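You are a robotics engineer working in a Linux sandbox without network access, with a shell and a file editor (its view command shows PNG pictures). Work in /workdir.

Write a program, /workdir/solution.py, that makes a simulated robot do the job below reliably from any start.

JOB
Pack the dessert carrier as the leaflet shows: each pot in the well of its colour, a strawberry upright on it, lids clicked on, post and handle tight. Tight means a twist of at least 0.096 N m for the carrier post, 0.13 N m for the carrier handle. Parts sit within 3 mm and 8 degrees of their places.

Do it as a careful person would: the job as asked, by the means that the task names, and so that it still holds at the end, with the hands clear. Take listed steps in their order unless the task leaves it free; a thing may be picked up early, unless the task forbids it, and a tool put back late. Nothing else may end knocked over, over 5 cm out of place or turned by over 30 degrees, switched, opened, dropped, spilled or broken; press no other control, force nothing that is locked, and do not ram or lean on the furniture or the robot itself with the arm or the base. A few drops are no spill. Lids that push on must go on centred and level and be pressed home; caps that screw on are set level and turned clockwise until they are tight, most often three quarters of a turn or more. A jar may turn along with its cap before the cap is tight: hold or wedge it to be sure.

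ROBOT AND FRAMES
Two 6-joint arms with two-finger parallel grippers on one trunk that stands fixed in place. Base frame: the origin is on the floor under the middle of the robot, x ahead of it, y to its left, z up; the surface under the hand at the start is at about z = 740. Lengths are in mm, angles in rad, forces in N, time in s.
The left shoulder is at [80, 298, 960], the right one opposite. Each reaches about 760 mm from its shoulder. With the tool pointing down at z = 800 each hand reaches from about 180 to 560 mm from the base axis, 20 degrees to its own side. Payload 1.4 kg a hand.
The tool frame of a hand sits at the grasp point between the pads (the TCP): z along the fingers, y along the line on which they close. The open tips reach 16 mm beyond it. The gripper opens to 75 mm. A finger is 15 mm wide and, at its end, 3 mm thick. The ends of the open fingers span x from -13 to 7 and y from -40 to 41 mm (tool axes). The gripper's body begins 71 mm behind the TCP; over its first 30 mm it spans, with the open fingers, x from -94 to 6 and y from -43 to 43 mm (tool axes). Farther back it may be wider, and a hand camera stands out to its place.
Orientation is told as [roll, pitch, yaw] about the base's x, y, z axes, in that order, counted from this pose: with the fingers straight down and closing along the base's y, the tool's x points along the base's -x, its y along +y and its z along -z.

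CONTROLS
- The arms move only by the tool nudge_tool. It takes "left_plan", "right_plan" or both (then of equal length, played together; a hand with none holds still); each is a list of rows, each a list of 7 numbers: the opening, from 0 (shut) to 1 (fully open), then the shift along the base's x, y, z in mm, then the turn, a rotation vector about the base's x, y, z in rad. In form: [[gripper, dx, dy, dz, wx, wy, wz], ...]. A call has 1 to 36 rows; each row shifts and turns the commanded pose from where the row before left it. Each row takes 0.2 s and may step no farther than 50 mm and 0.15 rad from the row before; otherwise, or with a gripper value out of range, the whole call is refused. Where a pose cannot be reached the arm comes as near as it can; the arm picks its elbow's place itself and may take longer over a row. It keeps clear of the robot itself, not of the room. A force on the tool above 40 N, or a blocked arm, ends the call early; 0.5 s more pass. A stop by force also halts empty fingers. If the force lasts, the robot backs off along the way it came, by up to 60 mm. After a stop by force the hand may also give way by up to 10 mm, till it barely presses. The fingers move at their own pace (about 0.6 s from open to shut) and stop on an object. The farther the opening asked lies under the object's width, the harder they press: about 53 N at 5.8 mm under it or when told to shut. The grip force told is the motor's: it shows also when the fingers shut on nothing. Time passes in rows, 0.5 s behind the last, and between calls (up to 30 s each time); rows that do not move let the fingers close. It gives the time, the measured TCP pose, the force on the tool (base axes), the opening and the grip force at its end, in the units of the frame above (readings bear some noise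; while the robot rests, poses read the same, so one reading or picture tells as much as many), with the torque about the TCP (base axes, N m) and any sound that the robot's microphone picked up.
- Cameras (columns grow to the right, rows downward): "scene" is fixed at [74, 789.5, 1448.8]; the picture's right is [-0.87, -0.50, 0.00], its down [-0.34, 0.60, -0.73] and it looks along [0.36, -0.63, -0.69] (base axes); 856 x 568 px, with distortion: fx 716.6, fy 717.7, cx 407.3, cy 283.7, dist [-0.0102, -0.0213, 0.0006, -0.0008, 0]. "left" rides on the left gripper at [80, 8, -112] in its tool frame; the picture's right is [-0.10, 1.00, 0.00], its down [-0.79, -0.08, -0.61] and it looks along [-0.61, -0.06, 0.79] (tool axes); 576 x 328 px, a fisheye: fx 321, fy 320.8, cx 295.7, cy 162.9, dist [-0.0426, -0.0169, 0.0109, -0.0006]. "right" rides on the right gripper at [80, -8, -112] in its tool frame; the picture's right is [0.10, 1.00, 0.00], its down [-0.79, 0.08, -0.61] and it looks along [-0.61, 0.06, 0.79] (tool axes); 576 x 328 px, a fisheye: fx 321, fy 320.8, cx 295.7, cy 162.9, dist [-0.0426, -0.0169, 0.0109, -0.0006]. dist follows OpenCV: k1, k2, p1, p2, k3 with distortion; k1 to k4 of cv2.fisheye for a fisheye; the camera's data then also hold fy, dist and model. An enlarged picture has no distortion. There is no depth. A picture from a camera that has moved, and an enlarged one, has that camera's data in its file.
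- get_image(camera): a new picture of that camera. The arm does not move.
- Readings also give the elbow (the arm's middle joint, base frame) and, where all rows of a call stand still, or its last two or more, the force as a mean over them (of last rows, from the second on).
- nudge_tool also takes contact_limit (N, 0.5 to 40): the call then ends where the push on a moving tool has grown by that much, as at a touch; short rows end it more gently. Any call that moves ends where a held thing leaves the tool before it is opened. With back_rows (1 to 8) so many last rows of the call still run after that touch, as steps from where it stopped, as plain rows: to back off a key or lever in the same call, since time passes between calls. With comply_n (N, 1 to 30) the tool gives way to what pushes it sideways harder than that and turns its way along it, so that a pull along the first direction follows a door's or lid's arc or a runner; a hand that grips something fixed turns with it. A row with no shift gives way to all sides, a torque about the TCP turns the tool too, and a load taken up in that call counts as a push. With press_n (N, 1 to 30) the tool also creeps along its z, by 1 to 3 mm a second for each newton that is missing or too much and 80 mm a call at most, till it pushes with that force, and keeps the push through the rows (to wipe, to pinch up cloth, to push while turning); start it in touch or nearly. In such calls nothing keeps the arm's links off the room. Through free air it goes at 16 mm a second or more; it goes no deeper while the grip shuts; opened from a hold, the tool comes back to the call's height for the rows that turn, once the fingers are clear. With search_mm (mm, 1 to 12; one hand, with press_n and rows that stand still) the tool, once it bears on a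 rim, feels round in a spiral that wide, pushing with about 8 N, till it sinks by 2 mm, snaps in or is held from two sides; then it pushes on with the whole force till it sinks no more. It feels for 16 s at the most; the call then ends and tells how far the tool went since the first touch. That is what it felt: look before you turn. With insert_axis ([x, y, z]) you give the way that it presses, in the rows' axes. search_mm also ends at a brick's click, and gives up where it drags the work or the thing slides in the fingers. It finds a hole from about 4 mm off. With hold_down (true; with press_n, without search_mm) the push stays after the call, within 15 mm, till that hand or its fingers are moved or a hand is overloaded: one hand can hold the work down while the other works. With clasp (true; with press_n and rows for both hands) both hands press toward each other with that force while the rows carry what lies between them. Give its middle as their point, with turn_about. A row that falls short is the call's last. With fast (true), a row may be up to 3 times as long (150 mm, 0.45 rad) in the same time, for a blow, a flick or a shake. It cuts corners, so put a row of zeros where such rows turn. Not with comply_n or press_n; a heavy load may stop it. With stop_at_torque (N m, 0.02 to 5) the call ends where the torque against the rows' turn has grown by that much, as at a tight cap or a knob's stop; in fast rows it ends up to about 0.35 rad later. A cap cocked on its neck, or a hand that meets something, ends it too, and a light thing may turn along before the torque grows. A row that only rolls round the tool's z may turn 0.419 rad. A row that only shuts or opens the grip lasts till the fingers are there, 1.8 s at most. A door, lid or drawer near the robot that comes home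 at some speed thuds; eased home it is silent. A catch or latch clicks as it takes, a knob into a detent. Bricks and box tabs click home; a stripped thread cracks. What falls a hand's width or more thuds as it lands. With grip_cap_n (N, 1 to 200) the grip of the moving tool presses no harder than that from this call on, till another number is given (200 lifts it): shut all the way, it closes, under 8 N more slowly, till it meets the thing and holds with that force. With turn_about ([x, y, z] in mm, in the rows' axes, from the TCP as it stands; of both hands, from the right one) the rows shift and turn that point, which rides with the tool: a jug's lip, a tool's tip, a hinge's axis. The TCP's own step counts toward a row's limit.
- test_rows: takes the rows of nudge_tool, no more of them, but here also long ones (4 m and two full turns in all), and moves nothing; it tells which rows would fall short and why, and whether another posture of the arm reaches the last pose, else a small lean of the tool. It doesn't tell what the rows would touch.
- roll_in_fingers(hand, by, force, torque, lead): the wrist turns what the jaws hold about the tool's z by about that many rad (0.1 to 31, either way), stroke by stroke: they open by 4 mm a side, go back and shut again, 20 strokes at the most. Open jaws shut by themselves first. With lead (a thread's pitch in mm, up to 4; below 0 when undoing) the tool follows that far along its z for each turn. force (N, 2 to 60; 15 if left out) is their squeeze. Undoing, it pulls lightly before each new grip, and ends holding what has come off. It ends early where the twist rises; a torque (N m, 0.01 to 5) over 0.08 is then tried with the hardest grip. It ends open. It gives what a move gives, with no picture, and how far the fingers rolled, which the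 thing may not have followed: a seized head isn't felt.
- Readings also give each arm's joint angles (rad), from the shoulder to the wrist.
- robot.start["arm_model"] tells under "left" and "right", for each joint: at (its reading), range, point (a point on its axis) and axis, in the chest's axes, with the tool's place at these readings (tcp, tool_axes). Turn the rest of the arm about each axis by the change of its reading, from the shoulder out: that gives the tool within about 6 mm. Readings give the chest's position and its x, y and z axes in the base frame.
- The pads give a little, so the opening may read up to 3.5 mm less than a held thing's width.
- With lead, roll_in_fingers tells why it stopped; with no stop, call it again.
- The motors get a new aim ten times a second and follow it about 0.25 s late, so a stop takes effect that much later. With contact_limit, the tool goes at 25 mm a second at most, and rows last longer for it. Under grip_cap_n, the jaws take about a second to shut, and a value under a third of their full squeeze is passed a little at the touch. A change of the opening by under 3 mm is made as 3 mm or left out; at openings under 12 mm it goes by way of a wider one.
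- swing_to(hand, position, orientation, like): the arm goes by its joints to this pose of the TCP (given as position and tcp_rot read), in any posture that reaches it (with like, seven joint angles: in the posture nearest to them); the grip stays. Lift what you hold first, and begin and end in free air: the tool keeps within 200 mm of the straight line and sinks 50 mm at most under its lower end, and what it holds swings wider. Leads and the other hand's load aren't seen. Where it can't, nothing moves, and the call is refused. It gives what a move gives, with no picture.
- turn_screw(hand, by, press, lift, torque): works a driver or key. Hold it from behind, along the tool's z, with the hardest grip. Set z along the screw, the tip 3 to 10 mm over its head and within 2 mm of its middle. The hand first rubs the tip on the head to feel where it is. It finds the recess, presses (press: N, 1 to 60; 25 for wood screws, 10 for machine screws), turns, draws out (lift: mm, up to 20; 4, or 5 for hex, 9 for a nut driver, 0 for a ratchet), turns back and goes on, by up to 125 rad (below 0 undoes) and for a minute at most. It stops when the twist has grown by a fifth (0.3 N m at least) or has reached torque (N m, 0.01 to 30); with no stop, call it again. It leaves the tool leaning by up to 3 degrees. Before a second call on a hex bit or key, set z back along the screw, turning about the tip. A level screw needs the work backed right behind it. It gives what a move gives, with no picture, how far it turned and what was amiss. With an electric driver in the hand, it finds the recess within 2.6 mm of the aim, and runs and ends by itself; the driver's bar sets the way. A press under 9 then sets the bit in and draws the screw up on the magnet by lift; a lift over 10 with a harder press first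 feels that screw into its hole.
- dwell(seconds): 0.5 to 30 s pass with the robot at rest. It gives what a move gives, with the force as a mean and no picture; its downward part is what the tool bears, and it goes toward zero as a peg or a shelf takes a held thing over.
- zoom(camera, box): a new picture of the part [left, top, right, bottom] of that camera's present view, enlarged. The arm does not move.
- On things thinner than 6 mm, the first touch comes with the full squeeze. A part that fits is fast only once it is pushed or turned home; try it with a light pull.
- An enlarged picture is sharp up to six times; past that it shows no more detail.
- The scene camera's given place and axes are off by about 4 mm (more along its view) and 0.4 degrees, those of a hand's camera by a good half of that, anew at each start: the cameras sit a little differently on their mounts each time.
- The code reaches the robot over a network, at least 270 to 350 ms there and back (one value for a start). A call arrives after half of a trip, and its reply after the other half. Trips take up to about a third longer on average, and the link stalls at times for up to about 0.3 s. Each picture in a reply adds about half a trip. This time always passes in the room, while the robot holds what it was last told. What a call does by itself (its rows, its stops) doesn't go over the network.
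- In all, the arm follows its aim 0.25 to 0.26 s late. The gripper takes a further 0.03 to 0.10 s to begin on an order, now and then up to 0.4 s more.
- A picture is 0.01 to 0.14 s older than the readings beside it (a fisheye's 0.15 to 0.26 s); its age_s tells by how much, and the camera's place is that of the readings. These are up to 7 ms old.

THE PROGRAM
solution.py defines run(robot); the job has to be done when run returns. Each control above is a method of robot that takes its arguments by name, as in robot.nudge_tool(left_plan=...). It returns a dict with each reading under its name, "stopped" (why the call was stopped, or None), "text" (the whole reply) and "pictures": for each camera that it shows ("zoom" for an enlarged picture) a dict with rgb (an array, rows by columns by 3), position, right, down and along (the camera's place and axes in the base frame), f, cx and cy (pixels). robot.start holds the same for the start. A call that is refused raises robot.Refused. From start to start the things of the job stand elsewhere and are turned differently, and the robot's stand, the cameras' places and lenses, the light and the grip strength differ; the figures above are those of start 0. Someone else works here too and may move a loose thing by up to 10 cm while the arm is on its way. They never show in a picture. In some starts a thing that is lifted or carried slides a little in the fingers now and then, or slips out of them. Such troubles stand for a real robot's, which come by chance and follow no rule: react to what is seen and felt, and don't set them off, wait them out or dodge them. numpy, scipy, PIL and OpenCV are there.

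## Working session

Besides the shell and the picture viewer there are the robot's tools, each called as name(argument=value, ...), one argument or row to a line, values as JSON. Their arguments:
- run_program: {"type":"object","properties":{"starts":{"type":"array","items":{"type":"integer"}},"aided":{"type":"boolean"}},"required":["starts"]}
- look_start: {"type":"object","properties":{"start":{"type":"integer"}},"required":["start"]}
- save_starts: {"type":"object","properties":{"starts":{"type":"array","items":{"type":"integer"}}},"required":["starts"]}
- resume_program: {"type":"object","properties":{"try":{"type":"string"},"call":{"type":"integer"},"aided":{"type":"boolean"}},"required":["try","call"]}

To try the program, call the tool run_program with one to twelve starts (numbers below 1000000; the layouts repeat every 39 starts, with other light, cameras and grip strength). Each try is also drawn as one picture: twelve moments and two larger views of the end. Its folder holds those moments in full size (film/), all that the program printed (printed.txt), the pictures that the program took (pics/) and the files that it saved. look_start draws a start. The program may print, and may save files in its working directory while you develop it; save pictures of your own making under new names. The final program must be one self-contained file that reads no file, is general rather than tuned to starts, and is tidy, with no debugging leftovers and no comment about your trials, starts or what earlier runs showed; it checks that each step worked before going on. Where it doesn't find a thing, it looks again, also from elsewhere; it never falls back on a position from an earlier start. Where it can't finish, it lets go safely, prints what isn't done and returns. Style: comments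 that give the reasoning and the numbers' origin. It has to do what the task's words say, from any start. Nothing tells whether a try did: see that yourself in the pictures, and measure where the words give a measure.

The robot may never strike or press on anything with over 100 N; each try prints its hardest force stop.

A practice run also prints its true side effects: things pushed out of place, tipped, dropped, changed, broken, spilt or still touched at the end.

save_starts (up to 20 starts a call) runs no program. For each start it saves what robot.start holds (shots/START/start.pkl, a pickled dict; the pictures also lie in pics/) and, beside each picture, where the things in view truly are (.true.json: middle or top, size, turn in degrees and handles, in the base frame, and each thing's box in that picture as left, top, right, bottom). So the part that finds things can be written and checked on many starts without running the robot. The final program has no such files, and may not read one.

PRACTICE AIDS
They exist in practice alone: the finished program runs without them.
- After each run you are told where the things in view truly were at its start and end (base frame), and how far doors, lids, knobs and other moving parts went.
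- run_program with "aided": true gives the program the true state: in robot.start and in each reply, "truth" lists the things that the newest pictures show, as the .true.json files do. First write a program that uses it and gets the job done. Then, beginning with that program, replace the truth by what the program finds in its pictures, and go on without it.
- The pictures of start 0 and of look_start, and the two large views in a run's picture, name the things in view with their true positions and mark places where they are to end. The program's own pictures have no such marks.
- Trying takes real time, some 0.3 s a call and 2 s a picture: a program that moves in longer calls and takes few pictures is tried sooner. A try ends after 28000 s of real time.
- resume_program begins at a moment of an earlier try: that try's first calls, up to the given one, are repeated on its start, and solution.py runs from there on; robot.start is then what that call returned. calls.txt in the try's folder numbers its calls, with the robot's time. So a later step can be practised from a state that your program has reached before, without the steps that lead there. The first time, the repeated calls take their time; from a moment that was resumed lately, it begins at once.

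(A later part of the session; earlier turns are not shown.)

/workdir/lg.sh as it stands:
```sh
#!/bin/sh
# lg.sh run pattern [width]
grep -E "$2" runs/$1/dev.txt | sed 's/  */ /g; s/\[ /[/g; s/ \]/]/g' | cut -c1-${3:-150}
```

```bash
cd /workdir && sed -n 361,720p src/f_hands.py
```

```text
        fit = self.fit_base(view, unsure)
        if not fit.good:
            raise Trouble("the carrier base is not where it was")
        self.base.latest = fit.frame
        self.move_base(upright(*fit.frame[:2, 3], yaw=yaw_of(fit.frame)))
        self.note_wells(view, fit.frame)
        return fit.frame

    def sight_bar(self, view, handle):
        """Find which way the handle's bar points: loose on its thread, it spins at a touch."""
        fit = best_fit(locate(view, HANDLE, handle.frame @ upright(0, 0, 0, yaw), (4, 2, 0.005, 0.15), (10, 6, 3, 2))
                       for yaw in np.linspace(-1.4, 1.4, 9))
        spin = gap(aligned(fit.frame, handle.frame, HANDLE.period), handle.frame)[5]
        say("bar", round(fit.support, 2), fit.count, round(np.degrees(spin)))  # DEV
        if proven(HANDLE, fit):
            handle.seat = handle.seat @ upright(0, 0, 0, spin)
            self.move_base(self.base.frame)

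    def resurvey(self):
        """Look the table over anew; the base too may have been moved."""
        views = [view for arm in self.arms for view in self.scan(arm, LOOKOUTS)]
        before, fits, self.blanks = self.base.frame, [], []
        disc = next((thing for thing in self.packed if thing.kind is DISC), None)
        for view in views:
            guesses = [before] + [frame for _, frame in BASE.spot(view, 0.3)[:1]]
            if disc:  # it hides the base's rings, but tells where its middle is
                guesses += [upright(*frame[:2, 3], yaw=yaw_of(before) + turn) for turn in np.arange(-0.6, 0.7, 0.3)
                            for _, frame in DISC.spot(view, PROOF[DISC][0], level=disc.seat[2, 3])[:1]]
            for frame in guesses:
                self.move_base(aligned(frame, before, BASE.period))
                fits.append(self.fit_base(view))
        best = max(fits, key=lambda fit: fit.good * fit.count * fit.support)
        self.move_base(upright(*best.frame[:2, 3], yaw=yaw_of(best.frame)) if best.good else before)
        for view in views:
            self.observe(view)
        self.take_stock()

    @staticmethod
    def sight_held(view):
        """Measure how the thing sits in the hand: the pads centre it, but it may slide down or tip between them.

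        Gives how far, in mm, its underside has moved from where it was thought to be.
        """
        thing, to_camera, fits = view.arm.held, inv(view.arm.mount), []
        down = -view.arm.tool(view.q)[2, :3] * [1, 0, 1]
        looks, screens = ([HELD_LOOKS[thing.kind]], []) if thing.kind in HELD_LOOKS else (thing.kind.looks, thing.kind.own_screens)
        for slide, tip, bodies in itertools.product((0, 4, 8, 13), (0, -0.14, 0.14), looks):
            guess = nudged(pose(), np.r_[slide * down, 0, tip, 0]) @ thing.hold
            fit = Fit(lambda x: [(view, to_camera @ nudged(pose(), x) @ guess, bodies, screens)], [2, 0.6, 2, 0.01, 0.04, 0.01])
            fit.frame, fit.score = nudged(pose(), fit.x) @ guess, fit.score - 5 * bool(slide or tip)
            fits.append(fit)
        fit, before = best_fit(fits), thing.hold
        say("held", thing.kind.name, round(fit.support, 2), fit.count, gap(fit.frame, before) * DEG, fits.index(fit) // len(thing.kind.looks))  # DEV
        keep("held " + thing.kind.name, view, fit.frame, fit.seen, before)  # DEV
        if fit.support > 0.4:
            thing.hold = fit.frame
        return norm(gap(thing.hold, before)[:3])

    # -- taking and putting

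    def take(self, arm, thing, shape):
        """Take hold of a thing at the tool pose `shape` in its frame; False if it is not where it was thought."""
        self.use(arm)
        arm.opening, planned = GRIPS[thing.kind].opening, thing.frame
        self.travel(arm, self.hovering(arm, planned @ shape))
        view = arm.look()
        keep("hover " + thing.kind.name, view, thing.frame)  # DEV
        if thing in self.sighted:
            self.observe(view)
            if thing.view is not view:
                fit = self.sight(view, thing, (6, 1.5, 0.005, 0.1))
                say("unspotted", round(fit.support, 2), fit.count)  # DEV
                if not proven(thing.kind, fit, 0.8):  # less proof is needed where it was seen before
                    self.forget(thing)
                    return False
                thing.latest = fit.frame
            thing.frame = thing.latest
        elif thing.kind is HANDLE:
            self.sight_bar(view, thing)
            self.sight_base(view)  # the handle counts too: over the disc there is little else to go by
        else:
            self.sight_base(view, thing)
        say("hover", thing.kind.name, gap(thing.frame, planned) * DEG)  # DEV
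        way = arm.solve(np.array([backed(thing.frame @ shape, back) for back in (0, 24, 50)]))
        if (norm(gap(thing.frame, planned)[:2]) > 12 or norm(gap(thing.frame, planned)[3:]) > 0.25
                or self.clearance(arm, way, self.bulk(arm), self.columns([thing, *self.stacked(thing.frame)])).min() < 0):
            return False
        if not self.reach_for(arm, thing, shape, (3, 0.6 if thing in self.packed and thing.kind is BERRY else 2, 0.005, 0.03)):
            self.failed.append(thing.frame @ shape)
            self.upset.add(thing.kind)
            thing.inspected = False
            self.move(arm, self.hovering(arm, thing.frame @ shape), 20)
            return False
        if thing in self.sighted:
            self.note_lifted(thing)
            self.forget(thing)
        thing.inspected = False
        return True

    def reach_for(self, arm, thing, shape, spread, screens=()):
        """Close in on a thing, look again from just in front of it, and shut the fingers."""
        self.move(arm, backed(thing.frame @ shape, 24), 20)
        view, grip = arm.look(), GRIPS[thing.kind]
        fit = self.sight(view, thing, spread, screens)
        keep("near " + thing.kind.name, view, fit.frame, fit.seen)  # DEV
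        say("near", round(fit.support, 2), fit.count, fit.x * DEG)  # DEV
        eye, rim = view.frame[:3, 3], apply(thing.frame, lathe([(thing.kind.radius, 0)]))
        hidden = eye[0] < SLAB_FRONT and SLAB.covers(eye, rim).any()
        if fit.support > 0.35 and not hidden:
            thing.frame = fit.frame
        elif not hidden and (eye - thing.middle())[2] > 0.35 * norm(eye - thing.middle()):  # a grazing view proves nothing
            return False
        if grip.opening - grip.width < 18:
            arm.settle(backed(thing.frame @ shape, 18), within=1.5, tilt=0.03, height=4)
        self.move(arm, thing.frame @ shape, 12)
        miss = arm.settle(thing.frame @ shape, within=1.5, tilt=0.03, height=1.2)
        say("miss", miss * DEG) if norm(miss[:3]) > 3 else 0  # DEV
        if norm(miss[:3]) > 0.2 * thing.kind.height:
            return False
        arm.rest()
        self.pinch(arm, thing.kind)
        thing.hold = inv(arm.tool()) @ thing.frame
        off = apply(thing.hold, UP * (grip.low + 5))[1]
        say("grip", thing.kind.name, arm.width, arm.squeeze, round(off, 1), miss * DEG)  # DEV
        if not -7 < arm.width - grip.width < (2 if thing.kind in POTS.values() else 4):  # a pot is longer than it is wide
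            arm.grip(grip.opening)
            return False
        thing.hold[1, 3] -= off  # the pads have centred it
        arm.held = thing
        return True

    @staticmethod
    def pinch(arm, kind):
        """Shut the fingers on a thing; where they stop depends on where they set out, so a poor squeeze is tried anew."""
        grip, (least, most) = GRIPS[kind], SQUEEZES.get(kind.upright, (0, np.inf))
        arm.grip(0, grip.force)
        for wider in (9.0, 9.9, 10.8, 9.45):
            say("pinch", arm.width, arm.squeeze) if kind.upright in SQUEEZES else 0  # DEV
            if least <= arm.squeeze <= most or arm.width < grip.width - 7:
                break
            arm.grip(grip.width + wider)
            arm.grip(0, grip.force)

    def move(self, arm, goal, speed):
        if not arm.glide(arm.line(arm.tool(), goal), speed=speed):
            raise Trouble(f"the {arm.name} arm did not get to its goal")

    def lift(self, arm, height=35):
        self.move(arm, raised(arm.tool(), height), 12)
        self.check_hold(arm)

    @staticmethod
    def still_holds(arm):
        if arm.squeeze < 0.6:  # under the lowest cap the fingers don't close any further by themselves
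            arm.grip(0, 3)
        return arm.width > GRIPS[arm.held.kind].width - 7

    def check_hold(self, arm):
        if not self.still_holds(arm):
            raise Trouble(f"the {arm.held.kind.name} slipped out")

    @staticmethod
    def put_poses(thing, target, yaws=YAWS):
        return np.array([target @ upright(0, 0, 0, yaw) @ inv(thing.hold) for yaw in yaws])

    @staticmethod
    def height_over(arm, target):
        return (arm.tool() @ arm.held.hold)[2, 3] - target[2, 3]

    def lower(self, arm, target, entry=0.0, within=2.0):
        """Set the held thing down at a pose; `entry` mm above it, it has to find a hole to within so many mm."""
        thing, place = arm.held, target[:3, 3]
        for tried, offset in enumerate(PECKS):
            if not tried or self.sight_held(arm.look()) > 2:
                self.move(arm, raised(target @ inv(thing.hold), entry + 6), 14)
            point = thing.hold[:3, 3]
            arm.aim(point, place + offset + UP * entry, within)
            if not arm.dip(point, place[2] + max(entry - 6, -0.5), TOUCH):
                raise Trouble(f"the {thing.kind.name} met something on its way down")
            say("dip", offset[:2], gap(arm.tool() @ arm.held.hold, target) * DEG, arm.force)  # DEV
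            # Hanging on the rim it reads up to 2.5 mm lower than it is, as the fingers and the links give.
            if not entry or self.height_over(arm, target) < entry - 3.8:
                break
            arm.dip(point, place[2] + entry + 6)
        else:
            raise Trouble(f"the {thing.kind.name} does not go into its place")
        if entry > 6:
            heights = np.linspace(self.height_over(arm, target), -0.5, int(entry / 6) + 3)[1:]
            path = np.array([arm.sunk(point, place + UP * height) for height in heights])
            if not arm.follow(path, False, arm.push(path[-1], TOUCH, point)):
                raise Trouble(f"the {thing.kind.name} met something on its way down")
            say("lower", gap(arm.tool() @ arm.held.hold, target) * DEG, arm.force)  # DEV
        self.check_hold(arm)

    def let_go(self, arm, back=50):
        thing, arm.held = arm.held, None
        thing.frame = arm.tool() @ thing.hold
        arm.rest()
        if thing.kind is LID and arm.squeeze > 10:  # let go all at once, a lid that has clicked on jolts its pot
            arm.grip(0, 1)
            arm.grip(arm.width + 4)
        # Any wider, the fingers round a berry would jam in its pot.
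        arm.grip(33 if thing.kind is BERRY else min(GRIPS[thing.kind].width + 11.5, OPEN))
        arm.glide(arm.line(arm.tool(), backed(arm.tool(), back)), speed=16)
        return thing

    def free_places(self, radius, avoid=()):
        """Grid points where the table is bare and nothing stands within a radius."""
        free = cv2.distanceTransform(self.table_top().astype(np.uint8), cv2.DIST_L2, 5) * GRID_STEP > radius + 6
        for one in self.columns() + list(avoid):
            free &= beside(GRID, one) > radius + 24
        return GRID[free]

    def free_place(self, arm, towards, avoid):
        """The best pose on the table for the held thing: easy for this arm to put it in, and for another to take it from."""
        thing = arm.held
        fallen = bool(thing.kind.lying[2, 2] < 0.5 and thing.kind.period)
        places = self.free_places(thing.kind.radius - 8 * fallen, avoid)  # only the corners of a lying thing reach so far
        own, other = (norm(places - one.root[:2]) for one in (arm, towards))
        costs = (abs(other - 380) + 2 * np.maximum(own - 480, 0) + 0.2 * norm(places - arm.tool()[:2, 3])) / 100
        shapes, best = grasps(GRIPS[thing.kind], GRIPS[thing.kind].yaws[::1 + 2 * (not thing.kind.period)]), (BLOCKED, None)
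        uses, takers = LEAN_COSTS[:, None] / 4, [towards]
        if fallen:  # it is yet to be stood up, by either arm, and that works from few sides only
            uses, takers = uses + righting_costs(thing.kind), self.arms
        # Where the hand reaches lower than the thing, that has to drop the last few mm.
        level = TABLE + max(1.5 - apply(inv(thing.hold), hand_points(GRIPS[thing.kind].width + 9))[:, 2].min(), 0)
        for tried in range(60):
            if not len(places) or best[0] < costs.min() + 1.5 + 0.2 * tried:
                break
            target = upright(*places[costs.argmin()], level)
            rates = self.rate_put(arm, thing.kind, target, self.put_poses(thing, target), 10)
            for k in range(0, len(YAWS), 2) if fallen else np.argsort(rates)[:9 if thing.kind.period else 1]:
                frame = target @ upright(0, 0, 0, YAWS[k])
                if costs.min() + rates[k] < best[0]:
                    again = min((self.rate_pick(taker, thing, frame @ shapes, avoid) + uses).min() for taker in takers)
                    best = min(best, (costs.min() + rates[k] + again, frame), key=lambda one: one[0])
            far = norm(places - target[:2, 3]) > 35
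            places, costs = places[far], costs[far]
        say("place", thing.kind.name, round(best[0], 1), tried, best[1] is not None and best[1][:2, 3])  # DEV
        if best[1] is None:
            raise Trouble(f"there is no room to put the {thing.kind.name} down")
        return best[1]

    def put_down(self, arm, towards=None, avoid=()):
        """Set the held thing on a free part of the table, within easy reach of an arm."""
        self.use(arm)
        thing, frame = arm.held, self.free_place(arm, towards or arm, avoid)
        self.travel(arm, raised(frame @ inv(thing.hold), 22))
        self.check_hold(arm)
        self.sight_held(arm.look())
        self.lower(arm, frame)
        self.let_go(arm)
        thing.frame, thing.trust, thing.doubt = upright(*thing.frame[:2, 3], yaw=yaw_of(thing.frame)), 2.5, 3
        self.sighted.append(thing)

    def empty_hands(self, but=None):
        """Put down what the hands hold, except a thing of one kind; gives the arm that holds that."""
        for arm in self.arms:
            if arm.held and arm.held.kind is not but:
                self.put_down(arm)
        return next((arm for arm in self.arms if arm.held), None)

    def choose(self, costs, shapes, thing):
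        """The arm and the grasp that cost least; costs go by arm, lean and yaw."""
        k, lean, yaw = np.unravel_index(costs.argmin(), costs.shape)
        say("plan", thing.kind.name, thing.frame[:3, 3], round(costs.min(), 1), k, LEANS[lean], yaw)  # DEV
        if costs.min() >= BLOCKED:
            raise OutOfReach(f"the {thing.kind.name} is out of reach")
        return self.arms[k], shapes[lean, yaw]

    def fetch(self, kind, uses=0.0, chosen=None):
        """Pick up a thing of a kind, or the chosen one; uses[arm, lean, yaw] is the cost of the work that it is wanted for.

        What can't be picked up in a way that does for the work is first put down in a better place.
        """
        self.empty_hands()
        shapes, barred = holds(kind)
        direct = uses + np.array([LEAN_COSTS[:, None] + barred for _ in self.arms])
        staged = direct.min() + 4 + LEAN_COSTS[:, None] / 8 + barred
        for _ in range(12):
            things = [one for one in self.sighted + self.packed if one is chosen] if chosen else self.search(kind)
            if not things:
                break
            picks = np.array([[self.rate_pick(arm, one, one.frame @ self.over_rim(one, shapes)) for arm in self.arms] for one in things])
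            best = (picks + np.minimum(direct, staged)).min((1, 2, 3)).argmin()
            thing, pick = things[best], picks[best]
            # From any one side a tipped berry may pass for upright, and so may a pot that has been dropped or knocked.
            if (kind is BERRY or kind in self.upset & {PACK, *POTS.values()}) and not (chosen or thing.inspected):
                self.upset.discard(kind)
                self.recover(thing)
            elif (pick + barred).min() >= BLOCKED and not chosen:
                self.make_room(thing)
            else:
                at_once = (pick + direct).min() <= (pick + staged).min()
                arm, shape = self.choose(pick + (direct if at_once else staged), self.over_rim(thing, shapes), thing)
                if self.take(arm, thing, shape):
                    self.packed = [one for one in self.packed if one is not thing]
                    self.lift(arm)
                    if at_once:
                        return arm
                    self.put_down(arm, self.arms[direct.min((1, 2)).argmin()])
                elif kind in FALLS and thing not in self.sighted + self.packed:
                    self.recover(thing)
        raise Trouble(f"the {kind.name} could not be picked up")

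    def over_rim(self, thing, shapes):
        """The grasps for a thing; round a berry on a pot, the open fingers have to stay above the rim."""
        return raised(shapes, 3.5 * bool(thing.kind.upright is BERRY and self.stacked(thing.frame)))

    def recover(self, thing):
        """See how a thing lies, and if it has fallen, stand it up: in stages, where the hand can't turn it so far at once."""
        kind, stages = thing.kind.upright, 0
        for _ in range(8):
            if not self.inspect(thing) or thing.kind is kind:
                return
            shapes = self.over_rim(thing, holds(thing.kind)[0])
            picks = np.array([self.rate_pick(arm, thing, thing.frame @ shapes) for arm in self.arms])
            costs = picks + LEAN_COSTS[:, None] / 4 + righting_costs(thing.kind)
            if picks.min() >= BLOCKED or (stages > 1 and costs.min() > 20 and self.neighbour(thing)):
                self.make_room(thing)
                stages = 1
                continue
            arm, shape = self.choose(costs, shapes, thing)
            if self.take(arm, thing, shape):
                self.lift(arm, 50)
                self.sight_held(arm.look())
                cost, thing.kind, thing.hold = righted(thing.kind, thing.hold)
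                say("righted", cost, thing.kind.lying[:3, 2])  # DEV
                self.put_down(arm)
                if cost < 20:
                    thing.kind = kind
                    return
                stages += 1
        raise Trouble(f"the fallen {kind.name} could not be stood up")

    def light_things(self):
        return self.loose(PACK, *POTS.values(), BERRY, LID)

    def neighbour(self, thing):
        """The nearest light thing of another kind, if it is near enough to be in the hand's way."""
        apart = {one: norm((one.frame - thing.frame)[:2, 3]) for one in self.light_things() if one.kind is not thing.kind}
        return min((one for one in apart if apart[one] < 150), key=apart.get, default=None)

    def make_room(self, thing):
        """Set the nearest neighbour of a thing aside; if there is none, the sighting itself is likely false."""
        other = self.neighbour(thing)
        if other is None:
            self.dismiss(thing)
        else:
            self.put_down(self.fetch(other.kind, chosen=other), avoid=[column(Body(lathe([(130, 0)], thing.frame[:3, 3])))])
```

```bash
cd /workdir && ./lg.sh 050_start357 'stray|anyway|TROUBLE|STOPPED' 170 | head -50; cat src/h_run.py; cat dev.py | head -70
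```

```text
73 STOPPED nudge_tool stopped in row 13 (right hand): the held thing left the tool; the commanded pose is now the measured one
75 TROUBLE the right arm did not get to its goal
136 stray post 0.11 [192. -348. 748.]
136 stray post 0.09 [192. 352. 748.]
136 stray post 0.07 [772. -460. 757.]
136 stray post 0.06 [296. 512. 748.]
155 stray post 0.07 [772. -452. 757.]
155 anyway post [772. -452. 757.] (np.float64(0.26), 51, array([0.88, 0.45, -0.12]), array([772.36, -449.18, 747.69]), np.float64(-9.0), np.int64(-99))
191 stray post 0.07 [776. -432. 757.]
191 stray post 0.06 [716. -612. 757.]
191 stray post 0.05 [296. 484. 784.]
191 stray post 0.05 [280. 700. 757.]
197 stray post 0.06 [776. -432. 757.]
197 anyway post [776. -432. 757.] (np.float64(0.31), 60, array([0.78, -0.62, -0.1]), array([771.38, -439.99, 749.63]), np.float64(-1.0), np.int64(-99))
203 stray post 0.09 [724. -600. 757.]
203 anyway post [724. -600. 757.] (np.float64(0.38), 77, array([1. , 0.01, 0.01]), array([723.59, -606.26, 740.]), np.float64(15.0), np.int64(-99))
245 stray post 0.09 [256. 708. 757.]
245 stray post 0.08 [216. -340. 757.]
245 stray post 0.08 [212. 336. 748.]
245 stray post 0.07 [192. 16. 757.]
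268 stray post 0.05 [204. 32. 748.]
268 anyway post [204. 32. 748.] (np.float64(0.32), 49, array([0.02, -1. , -0.08]), array([197.33, 28.49, 740.]), np.float64(-3.0), np.int64(-99))
297 stray post 0.05 [752. -444. 757.]
297 stray post 0.05 [304. 708. 757.]
297 stray post 0.04 [228. -584. 748.]
297 stray post 0.04 [280. 532. 757.]
303 stray post 0.06 [752. -444. 757.]
303 anyway post [752. -444. 757.] (np.float64(0.19), 36, array([0.61, -0.75, -0.27]), array([760.33, -438.51, 740.]), np.float64(-23.0), np.int64(-99))
324 TROUBLE no post is to be seen
401 stray post 0.1 [192. -348. 748.]
401 stray post 0.09 [192. 348. 748.]
401 stray post 0.07 [232. 692. 757.]
401 stray post 0.07 [192. 16. 757.]
426 stray post 0.05 [196. 32. 748.]
426 anyway post [196. 32. 748.] (np.float64(0.22), 33, array([0.79, 0.61, -0.06]), array([189.99, 33.41, 740.]), np.float64(-15.0), np.int64(-99))
455 stray post 0.07 [716. -612. 757.]
455 stray post 0.07 [292. 500. 775.]
455 stray post 0.06 [776. -440. 757.]
455 stray post 0.06 [284. 700. 757.]
461 stray post 0.09 [724. -600. 757.]
461 anyway post [724. -600. 757.] (np.float64(0.39), 86, array([-1. , 0.03, -0.06]), array([729.44, -605.67, 740.]), np.float64(12.0), np.int64(-99))
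475 stray post 0.06 [776. -440. 757.]
475 anyway post [776. -440. 757.] (np.float64(0.32), 65, array([0.81, -0.59, -0.01]), array([772.48, -443.12, 750.48]), np.float64(-1.0), np.int64(-99))
482 TROUBLE no post is to be seen
549 stray post 0.1 [192. -348. 748.]
549 stray post 0.09 [192. 352. 748.]
549 stray post 0.08 [256. 708. 757.]
549 stray post 0.07 [192. 16. 757.]
559 TROUBLE the right arm did not get to its goal
618 stray post 0.11 [192. -344. 748.]

    def steps(self):
        """The leaflet's steps in their order, each with what it is to bring about."""
        def in_well(kind, colour):
            return lambda: self.put_in(kind, self.well(colour))

        return [("find the parts", self.survey),
                ("account for all of them", self.take_stock),
                ("bring the base within reach", self.draw_base_near),
                ("clear the ground round the base", self.clear_round_base),
                ("put the post on", lambda: self.put_in(POST)),
                ("tighten the post", lambda: self.tighten(POST)),
                ("put the cool pack over the post", lambda: self.put_in(PACK)),
                *((f"put the {colour} pot in its well", in_well(POTS[colour], colour)) for colour in FLAVOURS),
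                *((f"put a strawberry on the {colour} pot", in_well(BERRY, colour)) for colour in FLAVOURS),
                *((f"click a lid onto the {colour} pot", in_well(LID, colour)) for colour in FLAVOURS),
                ("put the keeper disc on", lambda: self.put_in(DISC)),
                ("put the handle on", self.put_handle_on),
                ("tighten the handle", lambda: self.tighten(HANDLE)),
                ("draw the hands back", lambda: self.park(*self.arms))]

    def withdraw(self, keep_hold):
        """Get the hands clear after a step has failed; a part in hand is kept, or set down on the table."""
        for arm in self.arms:
            if arm.held and not self.still_holds(arm):
                arm.grip(GRIPS[arm.held.kind].width + 9)  # the fingers may have shut on a thinner part of it
                self.upset.add(arm.held.kind.upright)
                arm.held = None
            if arm.held and arm.held in (self.base, *self.packed):
                self.let_go(arm)
            if arm.tool()[2, 3] < 950:
                self.move(arm, arm.above(arm.tool(), 960), 14)
        for arm in self.arms:
            # The disc would hide the base, and a lid may be gripped too hard to go on.
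            if arm.held and (not keep_hold or arm.held.kind in (DISC, LID, LAID_HANDLE)):
                self.put_down(arm)

    def attempt(self, step):
        """Do a step; gives the last trouble if it fails.

        A part in hand gets a second try at once; all other tries begin with a fresh look at everything.
        """
        trouble = None
        for tried in range(TRIES):
            try:
                if tried:
                    self.withdraw(keep_hold=tried % 2)
                if tried > any(arm.held for arm in self.arms) and self.base:
                    self.resurvey()
                step()
                return None
            except (Trouble, self.robot.Refused) as error:
                trouble = error
                say("TROUBLE", error)  # DEV
                print("T", len(LOG.L), error)  # DEV
        return trouble


TRIES = 5


def run(robot):
    packer = Packer(robot)
    steps = packer.steps()
    steps = dev_steps(packer, steps)  # DEV
    for index, (_, step) in enumerate(steps):
        trouble = packer.attempt(step)
        checkpoint(packer, _)  # DEV
        if trouble:
            try:
                packer.withdraw(keep_hold=False)
                packer.park(*packer.arms)
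            except (Trouble, robot.Refused) as error:
                print(f"The hands could not be drawn back: {error}.")
            print(f"Stopped because {trouble}. Not done: {'; '.join(name for name, _ in steps[index:])}.")
            return
    print("The carrier is packed.")
import glob,pickle,time,json,os,sys
exec(''.join(open(f).read() for f in sorted(glob.glob('/workdir/src/*.py'))))
np.set_printoptions(linewidth=200,suppress=True,precision=2)
COL=dict(table=(170,140,110),white=(255,255,255),black=(0,0,0),grey=(110,110,110),yellow=(0,255,255),pink=(200,150,255),purple=(200,0,160),brown=(20,60,120),red=(0,0,255),blue=(255,60,0),wood=(90,170,210),green=(80,200,80),floor=(0,120,255))
def classimg(v): return sum(v.classes[k][...,None]*np.array(c) /255 for k,c in COL.items()).astype(np.uint8)
def big(v,z=2): return cv2.resize(v.picture['rgb'][...,::-1].copy(),None,fx=z,fy=z,interpolation=cv2.INTER_CUBIC)
def dots(im,uv,z,col,r=12):
    for a in uv:
        if np.isfinite(a).all() and abs(a).max()<5000: cv2.circle(im,tuple(int(t) for t in((a+.5)*z-.5)*16),r,col,-1,cv2.LINE_AA,4)
def draw(f,z=2,k=0,im=None):
    v,fr=f.place(f.x)[k][:2]; im=big(v,z) if im is None else im
    for i,P,uv,n,c in f.seen:
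        if i==k: dots(im,uv,z,(0,0,255),14); dots(im,v.pixels(apply(fr,P)),z,(0,255,0))
    return im
def sheet(ims,cols,path='/workdir/v/a.png'):
    h=max(i.shape[0] for i in ims); w=max(i.shape[1] for i in ims); ims=[np.pad(i,((0,h-i.shape[0]),(0,w-i.shape[1]),(0,0))) for i in ims]
    ims+=[ims[0]*0]*(-len(ims)%cols); cv2.imwrite(path,np.vstack([np.hstack(ims[i:i+cols]) for i in range(0,len(ims),cols)]))
class Still:
    class Refused(Exception): pass
    def __init__(s,st): s.start=st
    def get_image(s,camera): return s.start
def start(s): return pickle.load(open(f'/workdir/shots/{s}/start.pkl','rb'))
DEG=np.array([1,1,1,57.3,57.3,57.3])
def unp(p):
    f=open(p,'rb'); K=[]
    while True:
        try: K.append(pickle.load(f))
        except Exception: return K[0] if K and isinstance(K[0],list) else K
def load(run,final=True):
    K=unp(f'/workdir/runs/{run}/keep.pkl'); st=pickle.load(open(f'/workdir/runs/{run}/log.pkl','rb'))[0][2]
    tr=[k for k in K if k[0]=='truth']; arms={h:Arm(Still(st),h) for h in('left','right')}; V=[]
    for k in K:
        if k[0]=='truth': continue
        tag,h,p,q,w,M,e,tab=k[:8]; a=arms[h]; a.mount=M; a.errors=tr[0][3][h=='right'] if tr else e
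        v=View(p,a.tool(q)@M); v.arm,v.q,v.opening,v.tag,v.tab,v.more=a,q,w,tag,tab,k[8:]; a.mask(v); V.append(v)
    return V,(tr[0] if tr else None)
def crop(v,P,r=70,z=3,im=None):
    u=v.project(np.array(P)).astype(int); im=big(v,z) if im is None else im; im=np.pad(im,((r*z*2,)*2,(r*z*2,)*2,(0,0))); u=u.clip(0,[575,327])
    return im[(u[1]+r)*z:(u[1]+3*r)*z,(u[0]+r)*z:(u[0]+3*r)*z]
def tagxy(v): return eval(v.tag[v.tag.index('['):])

def history(run,name):
    L=pickle.load(open(f'/workdir/runs/{run}/log.pkl','rb')); a=Arm(Still(L[0][2]),name); C=a.forward(a.q); H=[]
    for i,(n,k,r) in enumerate(L):
        if n=='swing_to' and k['hand']==name: C=pose(k['position'],Rotation.from_euler('xyz',k['orientation']).as_matrix()@DOWN_AXES)
        if n=='nudge_tool' and name+'_plan' in k:
            rows=[]
            for row in k[name+'_plan']: C=nudged(C,np.array(row[1:])); rows.append(a.backward(C))
            a.read(r); H.append((i,np.array(rows),a.q.copy(),a.width,a.force,a.torque))
    return a,H
def world(run,n):
    g=dict(globals()); L=pickle.load(open(f'/workdir/runs/{run}/log.pkl','rb'))
    KK=[BASE,POST,PACK,*POTS.values(),BERRY,LID,DISC,LAID_HANDLE,HANDLE]+[k for k in list(globals().values()) if isinstance(k,Kind)]
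    class U(pickle.Unpickler):
        def persistent_load(s,p): return {'tilted':lambda:tilted(KK[p[1]],p[2]),'robot':lambda:Still(L[0][2]),'kind':lambda:KK[p[1]],'cls':lambda:globals()[p[1]],'none':lambda:None}[p[0]]()
    return U(open(f'/workdir/runs/{run}/ck_{n}.pkl','rb')).load()
def say(*a): pass
def keep(*a): pass
def show(W): print([(t.kind.name[:4],*map(int,t.frame[:3,3]),t.trust) for t in W.sighted])
```

```bash
cd /workdir && cat src/g_job.py
```

```text
# ------------------------------------------------------------------- the job

class Fitting(NamedTuple):
    """How a part goes on, in mm: its seat's height in the base's frame, and heights above that seat."""
    seat: float
    clear: float   # to pass over what it goes onto
    entry: float   # where it meets the rim of its hole
    within: float  # how exactly it has to be aimed there
    slack: float = 3.0  # how far from its seat it may be seen afterwards


FITTINGS = {POST: Fitting(PLATE_TOP, 12, 12, 0.7), PACK: Fitting(PLATE_TOP, 121, POST_SHOULDER, 1.0),
            **dict.fromkeys(POTS.values(), Fitting(PLATE_TOP, 12.3, 9.4, 1.5)),
            BERRY: Fitting(PLATE_TOP + FLUFF_TOP - 0.5, 9, 0, 0.9, 2.0),  # it sinks into the fluff a little
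            LID: Fitting(PLATE_TOP + 51, 31, 9, 0.8),
            DISC: Fitting(106.3, 29, 29, 0.7, 7), HANDLE: Fitting(124.3, 12, 12, 0.7)}
# N m: half as much again as the job asks, since the joints' friction blurs the reading.
TWIST = {POST: 0.17, HANDLE: 0.2}
# rad a row. A stop comes a row late: on the smooth post the pads slip, but the handle has to be turned slowly.
TURN_STEP = {POST: 0.088, HANDLE: 0.035}
# Both threads run for four turns; a stop before that comes from the joints' friction. The smooth post slips a little.
TURNS = {POST: 3.9, HANDLE: 4.0}
THREAD_PITCH = 1.25  # mm
BASE_WEIGHT = 7.5  # N
TOWER = Body(rounded_box((78, 78, 124), 30, (0, 0, 0)))  # the room that the packed carrier takes


def strokes(costs):
    """From the costs of the poses at YAWS: the cost and the angle of the best clockwise stroke from each."""
    worst = np.maximum.accumulate([np.roll(costs, k, axis=-1) for k in range(19)])[1:]
    scores = np.moveaxis(worst, 0, -1) + 0.3 * np.arange(17, -1, -1)
    return scores.min(-1), YAWS[scores.argmin(-1) + 1]


class Packer(Hands):
    """The steps of the leaflet."""

    def sweeping(self, shift):
        """The ground that the base sweeps on a shift."""
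        centre, *plan = column(self.base.solids()[0])
        return [(centre + share * shift, *plan) for share in np.linspace(0, 1, 8)]

    def base_site(self):
        """The shift that brings the base within easy reach of both arms, and the things that lie in its way."""
        plate, light = column(self.base.solids()[0]), self.light_things()
        taken = ~self.table_top() & (norm(GRID - plate[0]) < 420) & (beside(GRID, plate) > 14)
        for thing in light:
            taken &= norm(GRID - thing.frame[:2, 3]) > thing.kind.radius + 16
        points = np.vstack([[thing.frame[:2, 3] for thing in light] or np.zeros((0, 2)), GRID[taken]])
        needed = np.r_[[thing.kind.radius + 12 for thing in light], np.full(taken.sum(), 6)]
        needed = np.minimum(needed, beside(points, plate) - 2)  # what is close already may stay so
        best = np.inf, None
        for shift in sorted(around(240)[::3, ::3].reshape(-1, 2), key=norm):
            reach = np.array([norm(plate[0] + shift - arm.root[:2]) for arm in self.arms])
            # Beyond 400 mm an arm can't give the handle half a turn; each thing moved is some risk.
            cost = (((np.maximum(reach - 450, 0) / 60) ** 2).sum() + (max(reach.min() - 400, 0) / 20) ** 2
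                    + 1.5 * shift.any() + norm(shift) / 200)
            if cost < best[0]:
                met = np.min([beside(points, one) for one in self.sweeping(shift)], 0) < needed
                if not met[len(light):].any() and cost + 1.5 * met.sum() < best[0]:
                    best = cost + 1.5 * met.sum(), (shift, list(itertools.compress(light, met)))
        say("site", round(best[0], 1), plate[0], best[1][0], [t.kind.name for t in best[1][1]])  # DEV
        return best[1]

    def draw_base_near(self):
        """If the base stands too far off, clear its way and carry it by its stud, just off the table."""
        self.empty_hands()
        shapes = grasps(GRIPS[BASE], YAWS)
        for _ in range(4):
            shift, in_way = self.base_site()
            if not shift.any():
                return
            goal = shifted(self.base.frame, [*shift, 0])
            for thing in in_way:
                self.put_down(self.fetch(thing.kind, chosen=thing), avoid=self.sweeping(shift))
            costs = np.array([self.rate_pick(arm, self.base, self.base.frame @ shapes)
                              + self.rate(arm, goal @ shapes, OPEN / 2, self.columns([self.base]), lambda t: [backed(t, 60)])
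                              for arm in self.arms])
            arm, shape = self.choose(costs + LEAN_COSTS[:, None], shapes, self.base)
            if self.take(arm, self.base, shape):
                self.note_lifted(self.base)
                start, end = arm.tool(), shifted(arm.tool(), [*shift, 0])
                stations = [start, raised(start, 10), raised(end, 10), end]
                path = np.vstack([arm.q, arm.q, *(arm.line(*leg) for leg in itertools.pairwise(stations))])
                path = np.vstack([path, path[-1], path[-1]])
                borne = np.minimum(np.arange(len(path)), np.arange(len(path))[::-1]).clip(0, 3) / 3
                bear = [arm.push(q, -BASE_WEIGHT * share, self.base.hold[:3, 3]) for q, share in zip(path, borne)]
                arm.follow(path, False, bear)
                say("carried", gap(arm.tool(), end) * DEG, arm.force, arm.width)  # DEV
                self.let_go(arm, 70)
                self.move_base(upright(*self.base.frame[:2, 3], yaw=yaw_of(self.base.frame)))
                self.sight_base(arm.look())
                if norm(gap(self.base.frame, goal)[:2]) < 15:
                    return
        raise Trouble("the carrier base could not be brought within reach")

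    def clear_round_base(self):
        """Set aside, while the hand can still get at them, the things that the packed carrier would hem in."""
        tower = [column(body) for body in placed([TOWER], self.base.frame)]
        for thing in self.loose():
            tools = thing.frame @ grasps(GRIPS[thing.kind], GRIPS[thing.kind].yaws)
            if min(self.rate_pick(arm, thing, tools, tower, self.loose()).min() for arm in self.arms) >= BLOCKED:
                try:
                    self.put_down(self.fetch(thing.kind, chosen=thing), avoid=tower)
                except OutOfReach:  # its neighbours are in the way; they will be gone in its turn
                    pass

    def rate_seat(self, arm, kind, seat, tools):
        """The cost of putting a part on its seat from each of some poses, and of its first turn if it has a thread."""
        costs = self.rate_put(arm, kind, self.base.frame @ seat, tools, FITTINGS[kind].clear)
        return strokes(costs)[0] if kind in TWIST else costs

    def uses(self, kind, seat):
        tools = self.base.frame @ seat @ grasps(GRIPS[kind], YAWS)
        blind = (kind is PACK) * (LEANS > 0.6)  # from over the post, a camera that leans more looks past the base
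        slant = (kind is BERRY) * 4 * LEANS.clip(0)  # no hole guides a berry, and the steeper the view the truer the aim
        return np.array([self.rate_seat(arm, kind, seat, tools).min(1) + BLOCKED * blind + slant for arm in self.arms])

    def best_turn(self, arm, kind, seat, tools):
        """Which of the poses at YAWS is best for putting a part on its seat."""
        # Most of the base is in view when the camera looks inward over the well.
        costs = self.rate_seat(arm, kind, seat, tools) - 0.01 * (tools[:, :3, 0] @ self.base.frame[:3, :3] @ (seat[:3, 3] * [1, 1, 0]))
        say("put", round(costs.min(), 1), costs.argmin())  # DEV
        if costs.min() > BLOCKED - 1:
            raise Trouble(f"the place of the {kind.name} is out of reach")
        return costs.argmin()

    def sight_under(self, view, thing):
        """The base's pose for the work with a part; the disc hides it, so there the sighting before has to do."""
        return self.base.latest if thing.kind is DISC else self.sight_base(view, thing)

    def present(self, arm, seat):
        """Bring the held part over its seat and measure both; gives the pose to put it in."""
        thing, target = arm.held, self.base.frame @ seat
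        tools = self.put_poses(thing, target)
        k = self.best_turn(arm, thing.kind, seat, tools)
        hover = raised(tools[k], FITTINGS[thing.kind].clear + 16)
        self.travel(arm, hover if thing.kind is DISC else self.overlooking(arm, hover, target))
        self.check_hold(arm)
        view = arm.look()
        self.sight_held(view)
        target = self.sight_under(view, thing) @ seat @ upright(0, 0, 0, YAWS[k])
        hover = raised(target @ inv(thing.hold), FITTINGS[thing.kind].clear + 14)
        if norm(gap(hover, arm.tool())[:2]) > 4:
            self.move(arm, hover, 25)
        return target

    def rehearse(self, kind, seat, uses):
        """Sight the base with an empty hand from where the part will be put on; that arm alone is then fit for it."""
        part = self.search(kind)[0]
        picks = [self.rate_pick(arm, part, part.frame @ grasps(GRIPS[kind], YAWS)).min(1).clip(0, 4) for arm in self.arms]
        k, lean = np.unravel_index((uses + picks + LEAN_COSTS).argmin(), uses.shape)
        arm, tools = self.arms[k], self.base.frame @ seat @ grasps(GRIPS[kind], YAWS)[lean]
        self.use(arm)
        arm.opening = OPEN
        hover = raised(tools[self.best_turn(arm, kind, seat, tools)], FITTINGS[kind].clear + 16)
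        self.travel(arm, self.overlooking(arm, hover, self.base.frame))
        self.sight_base(arm.look())
        uses[1 - k] = BLOCKED

    def overlooking(self, arm, tool, target):
        """The pose drawn back toward its camera's side until the camera sees the base under the target."""
        foot, back = np.r_[target[:2, 3], TABLE + PLATE_TOP], tool[:3, 0] * [1, 1, 0]
        for _ in range(10):
            _, down, along = apply(inv(tool @ arm.mount), foot)
            further = shifted(tool, 10 * back / norm(back))
            if down / along > -0.33 or not self.roomy(arm, further, 12):
                break
            tool = further
        return tool

    def release(self, arm, seat):
        """Let go of a part at its seat, and see that it has come to rest there."""
        thing = self.let_go(arm, 60)
        thing.seat = seat @ upright(0, 0, 0, yaw_of(thing.frame) - yaw_of(self.base.frame))
        thing.frame = self.base.frame @ thing.seat
        self.packed.append(thing)
        if thing.kind in TWIST:
            return
        view = arm.look()
        base = self.sight_under(view, thing)
        thing.frame = base @ thing.seat
        fit = self.sight(view, thing, (3, 0.4 if thing.kind is BERRY else 2, 0.01, 0))  # a berry can't hang on a rim
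        if fit.support < 0.6:
            fit = best_fit([fit, self.sight(view, thing, (8, 5, 0.1, 0), reaches=(24, 12, 6, 3, 2))])
        miss = gap(inv(base) @ fit.frame, thing.seat)
        say("CHECK", thing.kind.name, round(fit.support, 2), fit.count, miss * DEG)  # DEV
        keep("check " + thing.kind.name, view, fit.frame, fit.seen)  # DEV
        if fit.support < 0.5:
            self.packed.remove(thing)
            if thing.kind in FALLS:
                self.recover(thing)
                if thing in self.sighted and norm((thing.frame - base @ seat)[:2, 3]) < 30:  # it is there, but askew
                    self.forget(thing)
                    thing.seat = inv(self.base.frame) @ thing.frame
                    self.packed.append(thing)
            raise Trouble(f"the {thing.kind.name} has not stayed in its place")
        if thing.kind is BERRY and norm(miss[3:5]) < 0.1:
            miss = self.second_look(arm, thing, view)
        if norm(miss[:2]) > FITTINGS[thing.kind].slack or miss[2] > 4.5 or norm(miss[3:5]) > 0.1:
            thing.seat = nudged(thing.seat, miss)
            self.move_base(self.base.frame)
            raise Trouble(f"the {thing.kind.name} is not well in its place")

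    def second_look(self, arm, berry, first):
        """How far a berry is from its seat, by one more view: in a single one, its lopsided outline can mislead by 3 mm."""
        sights = [(first, berry.frame)]
        goals = [goal for turn in np.arange(-1.5, 1.6, 0.5) if (goal := self.eyeing(arm, berry.middle(), turn, 985, 0.3)) is not None]
        if goals:
            self.travel(arm, max(goals, key=lambda goal: abs(np.sin(yaw_of(goal) - yaw_of(arm.tool())))))
            view = arm.look()
            sights.append((view, self.sight_base(view, berry) @ berry.seat))
        hiding = [placed(self.screens(view, berry.middle(), BERRY.radius, [berry, self.base]), inv(seat)) for view, seat in sights]
        fit = best_fit(Fit(lambda x: [(view, inv(view.frame) @ nudged(seat, x), bodies, screens)
                                      for (view, seat), screens in zip(sights, hiding)], [3, 3, 0.4, 0.01, 0.01, 0.15], (8, 4, 2.5, 2))
                       for bodies in BERRY.looks)
        say("SECOND", len(goals), round(fit.support, 2), fit.count, self.base.frame[:3, :3].T @ fit.x[:3], fit.x[:3], yaw_of(arm.tool()) - yaw_of(first.arm.tool(first.q)))  # DEV
        return np.r_[fit.x[:3] @ self.base.frame[:3, :3], 0, 0, 0]

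    def put_in(self, kind, at=(0, 0)):
        """Put a part on its seat: the one in hand or askew there from a try before, or else one from the table."""
        fitting = FITTINGS[kind]
        seat = pose((*at[:2], fitting.seat))
        arm = self.empty_hands(but=kind)
        if arm is None:
            askew = next((one for one in self.packed if one.kind is kind and norm((one.seat - seat)[:2, 3]) < 30), None)
            uses = self.uses(kind, seat)
            if kind is DISC and not askew:
                self.rehearse(kind, seat, uses)
            arm = self.fetch(kind, uses[..., None], askew)
        target = self.present(arm, seat)
        arm.snapped = False
        self.lower(arm, target, fitting.entry, fitting.within)
        if kind is BERRY:
            self.centre(arm, seat)
        elif kind is LID:
            self.click(arm, target)
        elif kind in TWIST:
            self.start_thread(arm, target)
        elif self.height_over(arm, target) > 5.5:  # a part that has tipped in the fingers reads high
            raise Trouble(f"the {kind.name} does not go all the way down")
        self.release(arm, seat)

    def centre(self, arm, seat):
        """No hole guides a berry. But while it rests on the fluff its height is sure, so a picture tells how far off it is."""
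        thing = arm.held
        for _ in range(4):
            view, now = arm.look(), arm.tool() @ thing.hold
            place = (self.sight_base(view, thing) @ seat)[:3, 3]
            fit = locate(view, BERRY, pose((*now[:2, 3], place[2]), now[:3, :3]), (2.5, 0.3, 0.02, 0), (10, 6, 3, 2))
            say("centre", round(fit.support, 2), fit.count, fit.frame[:3, 3] - place, now[:3, 3] - place)  # DEV
            keep("centre", view, fit.frame, fit.seen)  # DEV
            if fit.support < 0.45 or norm((fit.frame[:3, 3] - place)[:2]) < 1.1:
                return
            thing.hold = inv(arm.tool()) @ fit.frame
            point = thing.hold[:3, 3]
            arm.dip(point, place[2] + 5)
            arm.aim(point, place, 0.6)
            arm.dip(point, place[2] + 0.7, TOUCH)  # the new hold already counts in the arm's give

    def click(self, arm, target):
        """Press a lid home, which takes about 12 N. On its pot it no longer bends, so it can be gripped firmly."""
        point = arm.held.hold[:3, 3]
        arm.grip(0, 25)
        for force in (6, 9, 12, 15, 18, 22):
            q = arm.dipped(point, apply(arm.tool(), point)[2] - 1)
            arm.follow([q, q], False, arm.push(q, force, point))
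            say("press", force, gap(arm.tool() @ arm.held.hold, target) * DEG, arm.force, arm.width, arm.snapped)  # DEV
            # A lid that stays high is cocked on the rim, and one that sinks without a click slides in the fingers.
            if arm.snapped or not -6 < self.height_over(arm, target) < 2.9:
                break
        if not arm.snapped:
            raise Trouble("the lid does not click on")

    def turn(self, arm, target, push):
        """Turn the held part clockwise as far as the arm goes; gives the angle at which it came tight, if it did."""
        thing = arm.held
        now = arm.tool() @ thing.hold
        target = pose((*target[:2, 3], now[2, 3] - 0.3), target[:3, :3]) @ upright(0, 0, 0, yaw_of(now) - yaw_of(target))
        angle = strokes(self.rate(arm, self.put_poses(thing, target), GRIPS[thing.kind].width + 9, self.columns([thing]),
                                  lambda t: [backed(t, 25), backed(t, 60)]))[1][0]
        path = arm.solve(self.put_poses(thing, target, -np.linspace(0, angle, int(angle / TURN_STEP[thing.kind]) + 2)[1:]))
        done = arm.follow(path, False, [arm.push(q, push, thing.hold[:3, 3]) for q in path], stop_at_torque=TWIST[thing.kind])
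        say("turn", round(np.degrees(angle)), done, gap(arm.tool() @ thing.hold, target) * DEG, arm.force, arm.torque, arm.width, arm.reply[arm.name + "_torque"], (arm.command - arm.q) * 1e3)  # DEV
        turned = abs(gap(arm.tool() @ thing.hold, target)[5])
        thing.turned += turned
        return np.inf if done else turned

    def start_thread(self, arm, target):
        arm.held.turned = 0.0
        self.turn(arm, target, 4)
        before = self.height_over(arm, target)
        point = arm.held.hold[:3, 3]
        arm.follow([arm.dipped(point, target[2, 3] + before + 7)] * 2, False)
        say("pull", round(before, 1), round(self.height_over(arm, target), 1), arm.force)  # DEV
        if self.height_over(arm, target) > before + 4.5:
            raise Trouble(f"the {arm.held.kind.name} has not caught its thread")

    def tighten(self, kind):
        """Turn a part on, stroke by stroke, until it has come tight and a fresh stroke finds it so at once."""
        self.empty_hands()
        thing = next(one for one in self.packed if one.kind is kind)
        shapes, angles = grasps(GRIPS[kind], YAWS), [np.inf]
        for _ in range(40):
            to_go = TURNS[kind] - thing.turned / (2 * np.pi)
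            thing.seat[2, 3] = FITTINGS[kind].seat + THREAD_PITCH * max(to_go, 0)
            self.move_base(self.base.frame)
            # If the part has spun by itself the count is short, and it takes four strokes in a row to be sure.
            if (to_go < 0 and angles[-1] < 0.25 and angles[-2] < np.inf) or (to_go < 1.5 and max(angles[-4:]) < 0.3):
                return
            costs = np.array([strokes(self.rate_pick(arm, thing, thing.frame @ shapes))[0] for arm in self.arms])
            arm, shape = self.choose(costs + LEAN_COSTS[:, None] + BLOCKED * ~np.isin(YAWS, GRIPS[kind].yaws), shapes, thing)
            if self.take(arm, thing, shape):
                angles.append(self.turn(arm, thing.frame, 3))
                self.let_go(arm, 40)
                thing.seat = pose(thing.seat[:3, 3]) @ upright(0, 0, 0, yaw_of(thing.frame) - yaw_of(self.base.frame))
        raise Trouble(f"the {kind.name} does not come tight")

    def stand_handle(self):
        """The handle lies on its side. One hand holds it up by its bar's end, and the other takes it from the top."""
        giver = self.fetch(LAID_HANDLE, BLOCKED * np.r_[0, 0, np.ones(len(SPARE_HOLDS))])
        taker = giver.partner
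        self.sight_held(giver.look())
        hold = giver.held.hold @ HANDLE_LYING
        # The taker's fingers widen away from its camera, so the camera goes to the giver's end of the bar.
        shape = grasp(GRIPS[HANDLE], np.pi * (inv(hold)[0, 3] > 0), 0.0)
        meeting = self.meeting({giver: inv(hold), taker: shape})
        self.travel(giver, meeting @ inv(hold))
        self.check_hold(giver)
        handle = Thing(HANDLE, giver.tool() @ hold, 0)
        taker.opening = GRIPS[HANDLE].opening
        self.travel(taker, backed(handle.frame @ shape, 140))
        self.move(taker, backed(handle.frame @ shape, LOOK_BACK), 25)
        fingers = placed(hand_screens(giver.width), giver.tool())
        view = taker.look()
        fit = locate(view, HANDLE, handle.frame, (4, 4, 0.02, 0.02), (14, 8, 4, 2), fingers)
        say("offer", round(fit.support, 2), fit.count, fit.x * DEG)  # DEV
        keep("offer", view, fit.frame, fit.seen)  # DEV
        handle.frame = fit.frame
        if not self.reach_for(taker, handle, shape, (2, 2, 0.01, 0.02), fingers):
            raise Trouble("the handle could not be passed from hand to hand")
        self.kinds = KINDS + [HANDLE]
        self.let_go(giver, 110)
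        self.park(giver)
        uses = self.uses(HANDLE, pose(UP * FITTINGS[HANDLE].seat))
        say("uses", uses)  # DEV
        if uses[self.arms.index(taker), LEANS == 0] > uses.min() + 2:
            self.put_down(taker, self.arms[uses.min(1).argmin()])

    def put_handle_on(self):
        if self.wanted(HANDLE) and self.search(HANDLE, LAID_HANDLE)[0].kind is LAID_HANDLE:
            self.stand_handle()
        self.put_in(HANDLE)

    def meeting(self, shapes):
        """A pose in the air that both arms can hold, each from its own side."""
        axes = np.array([rot(yaw * UP) @ rot([roll, 0, 0]) @ rot([0, pitch, 0]) for yaw in YAWS[::2]
                         for roll in np.arange(-1.2, 1.3, 0.3) for pitch in (-0.5, -0.25, 0, 0.25, 0.5)])
        frames = np.array([pose((x, y, z), one) for x in (300, 360, 420) for y in (-80, 0, 80) for z in (950, 1000) for one in axes])
        room, apart = np.inf, 0
        for arm, shape in shapes.items():
            for back in (0, 140):
                room = np.minimum(room, arm.room(arm.solve(backed(frames @ shape, back))))
            apart = apart - arm.side * (frames @ shape @ pose(-TCP_FROM_WRIST))[:, 1, 3]
        score = 2.5 * np.minimum(room, 0.3) + np.minimum(apart - 200, 0) / 300 + 0.1 * frames[:, 2, 2]
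        for k in np.argsort(-score)[:200]:
            if room[k] > 0 and all(self.roomy(arm, frames[k] @ shape, 29) for arm, shape in shapes.items()):
                say("meeting", frames[k], room[k], apart[k])  # DEV
                return frames[k]
        raise Trouble("the hands can't meet")
```

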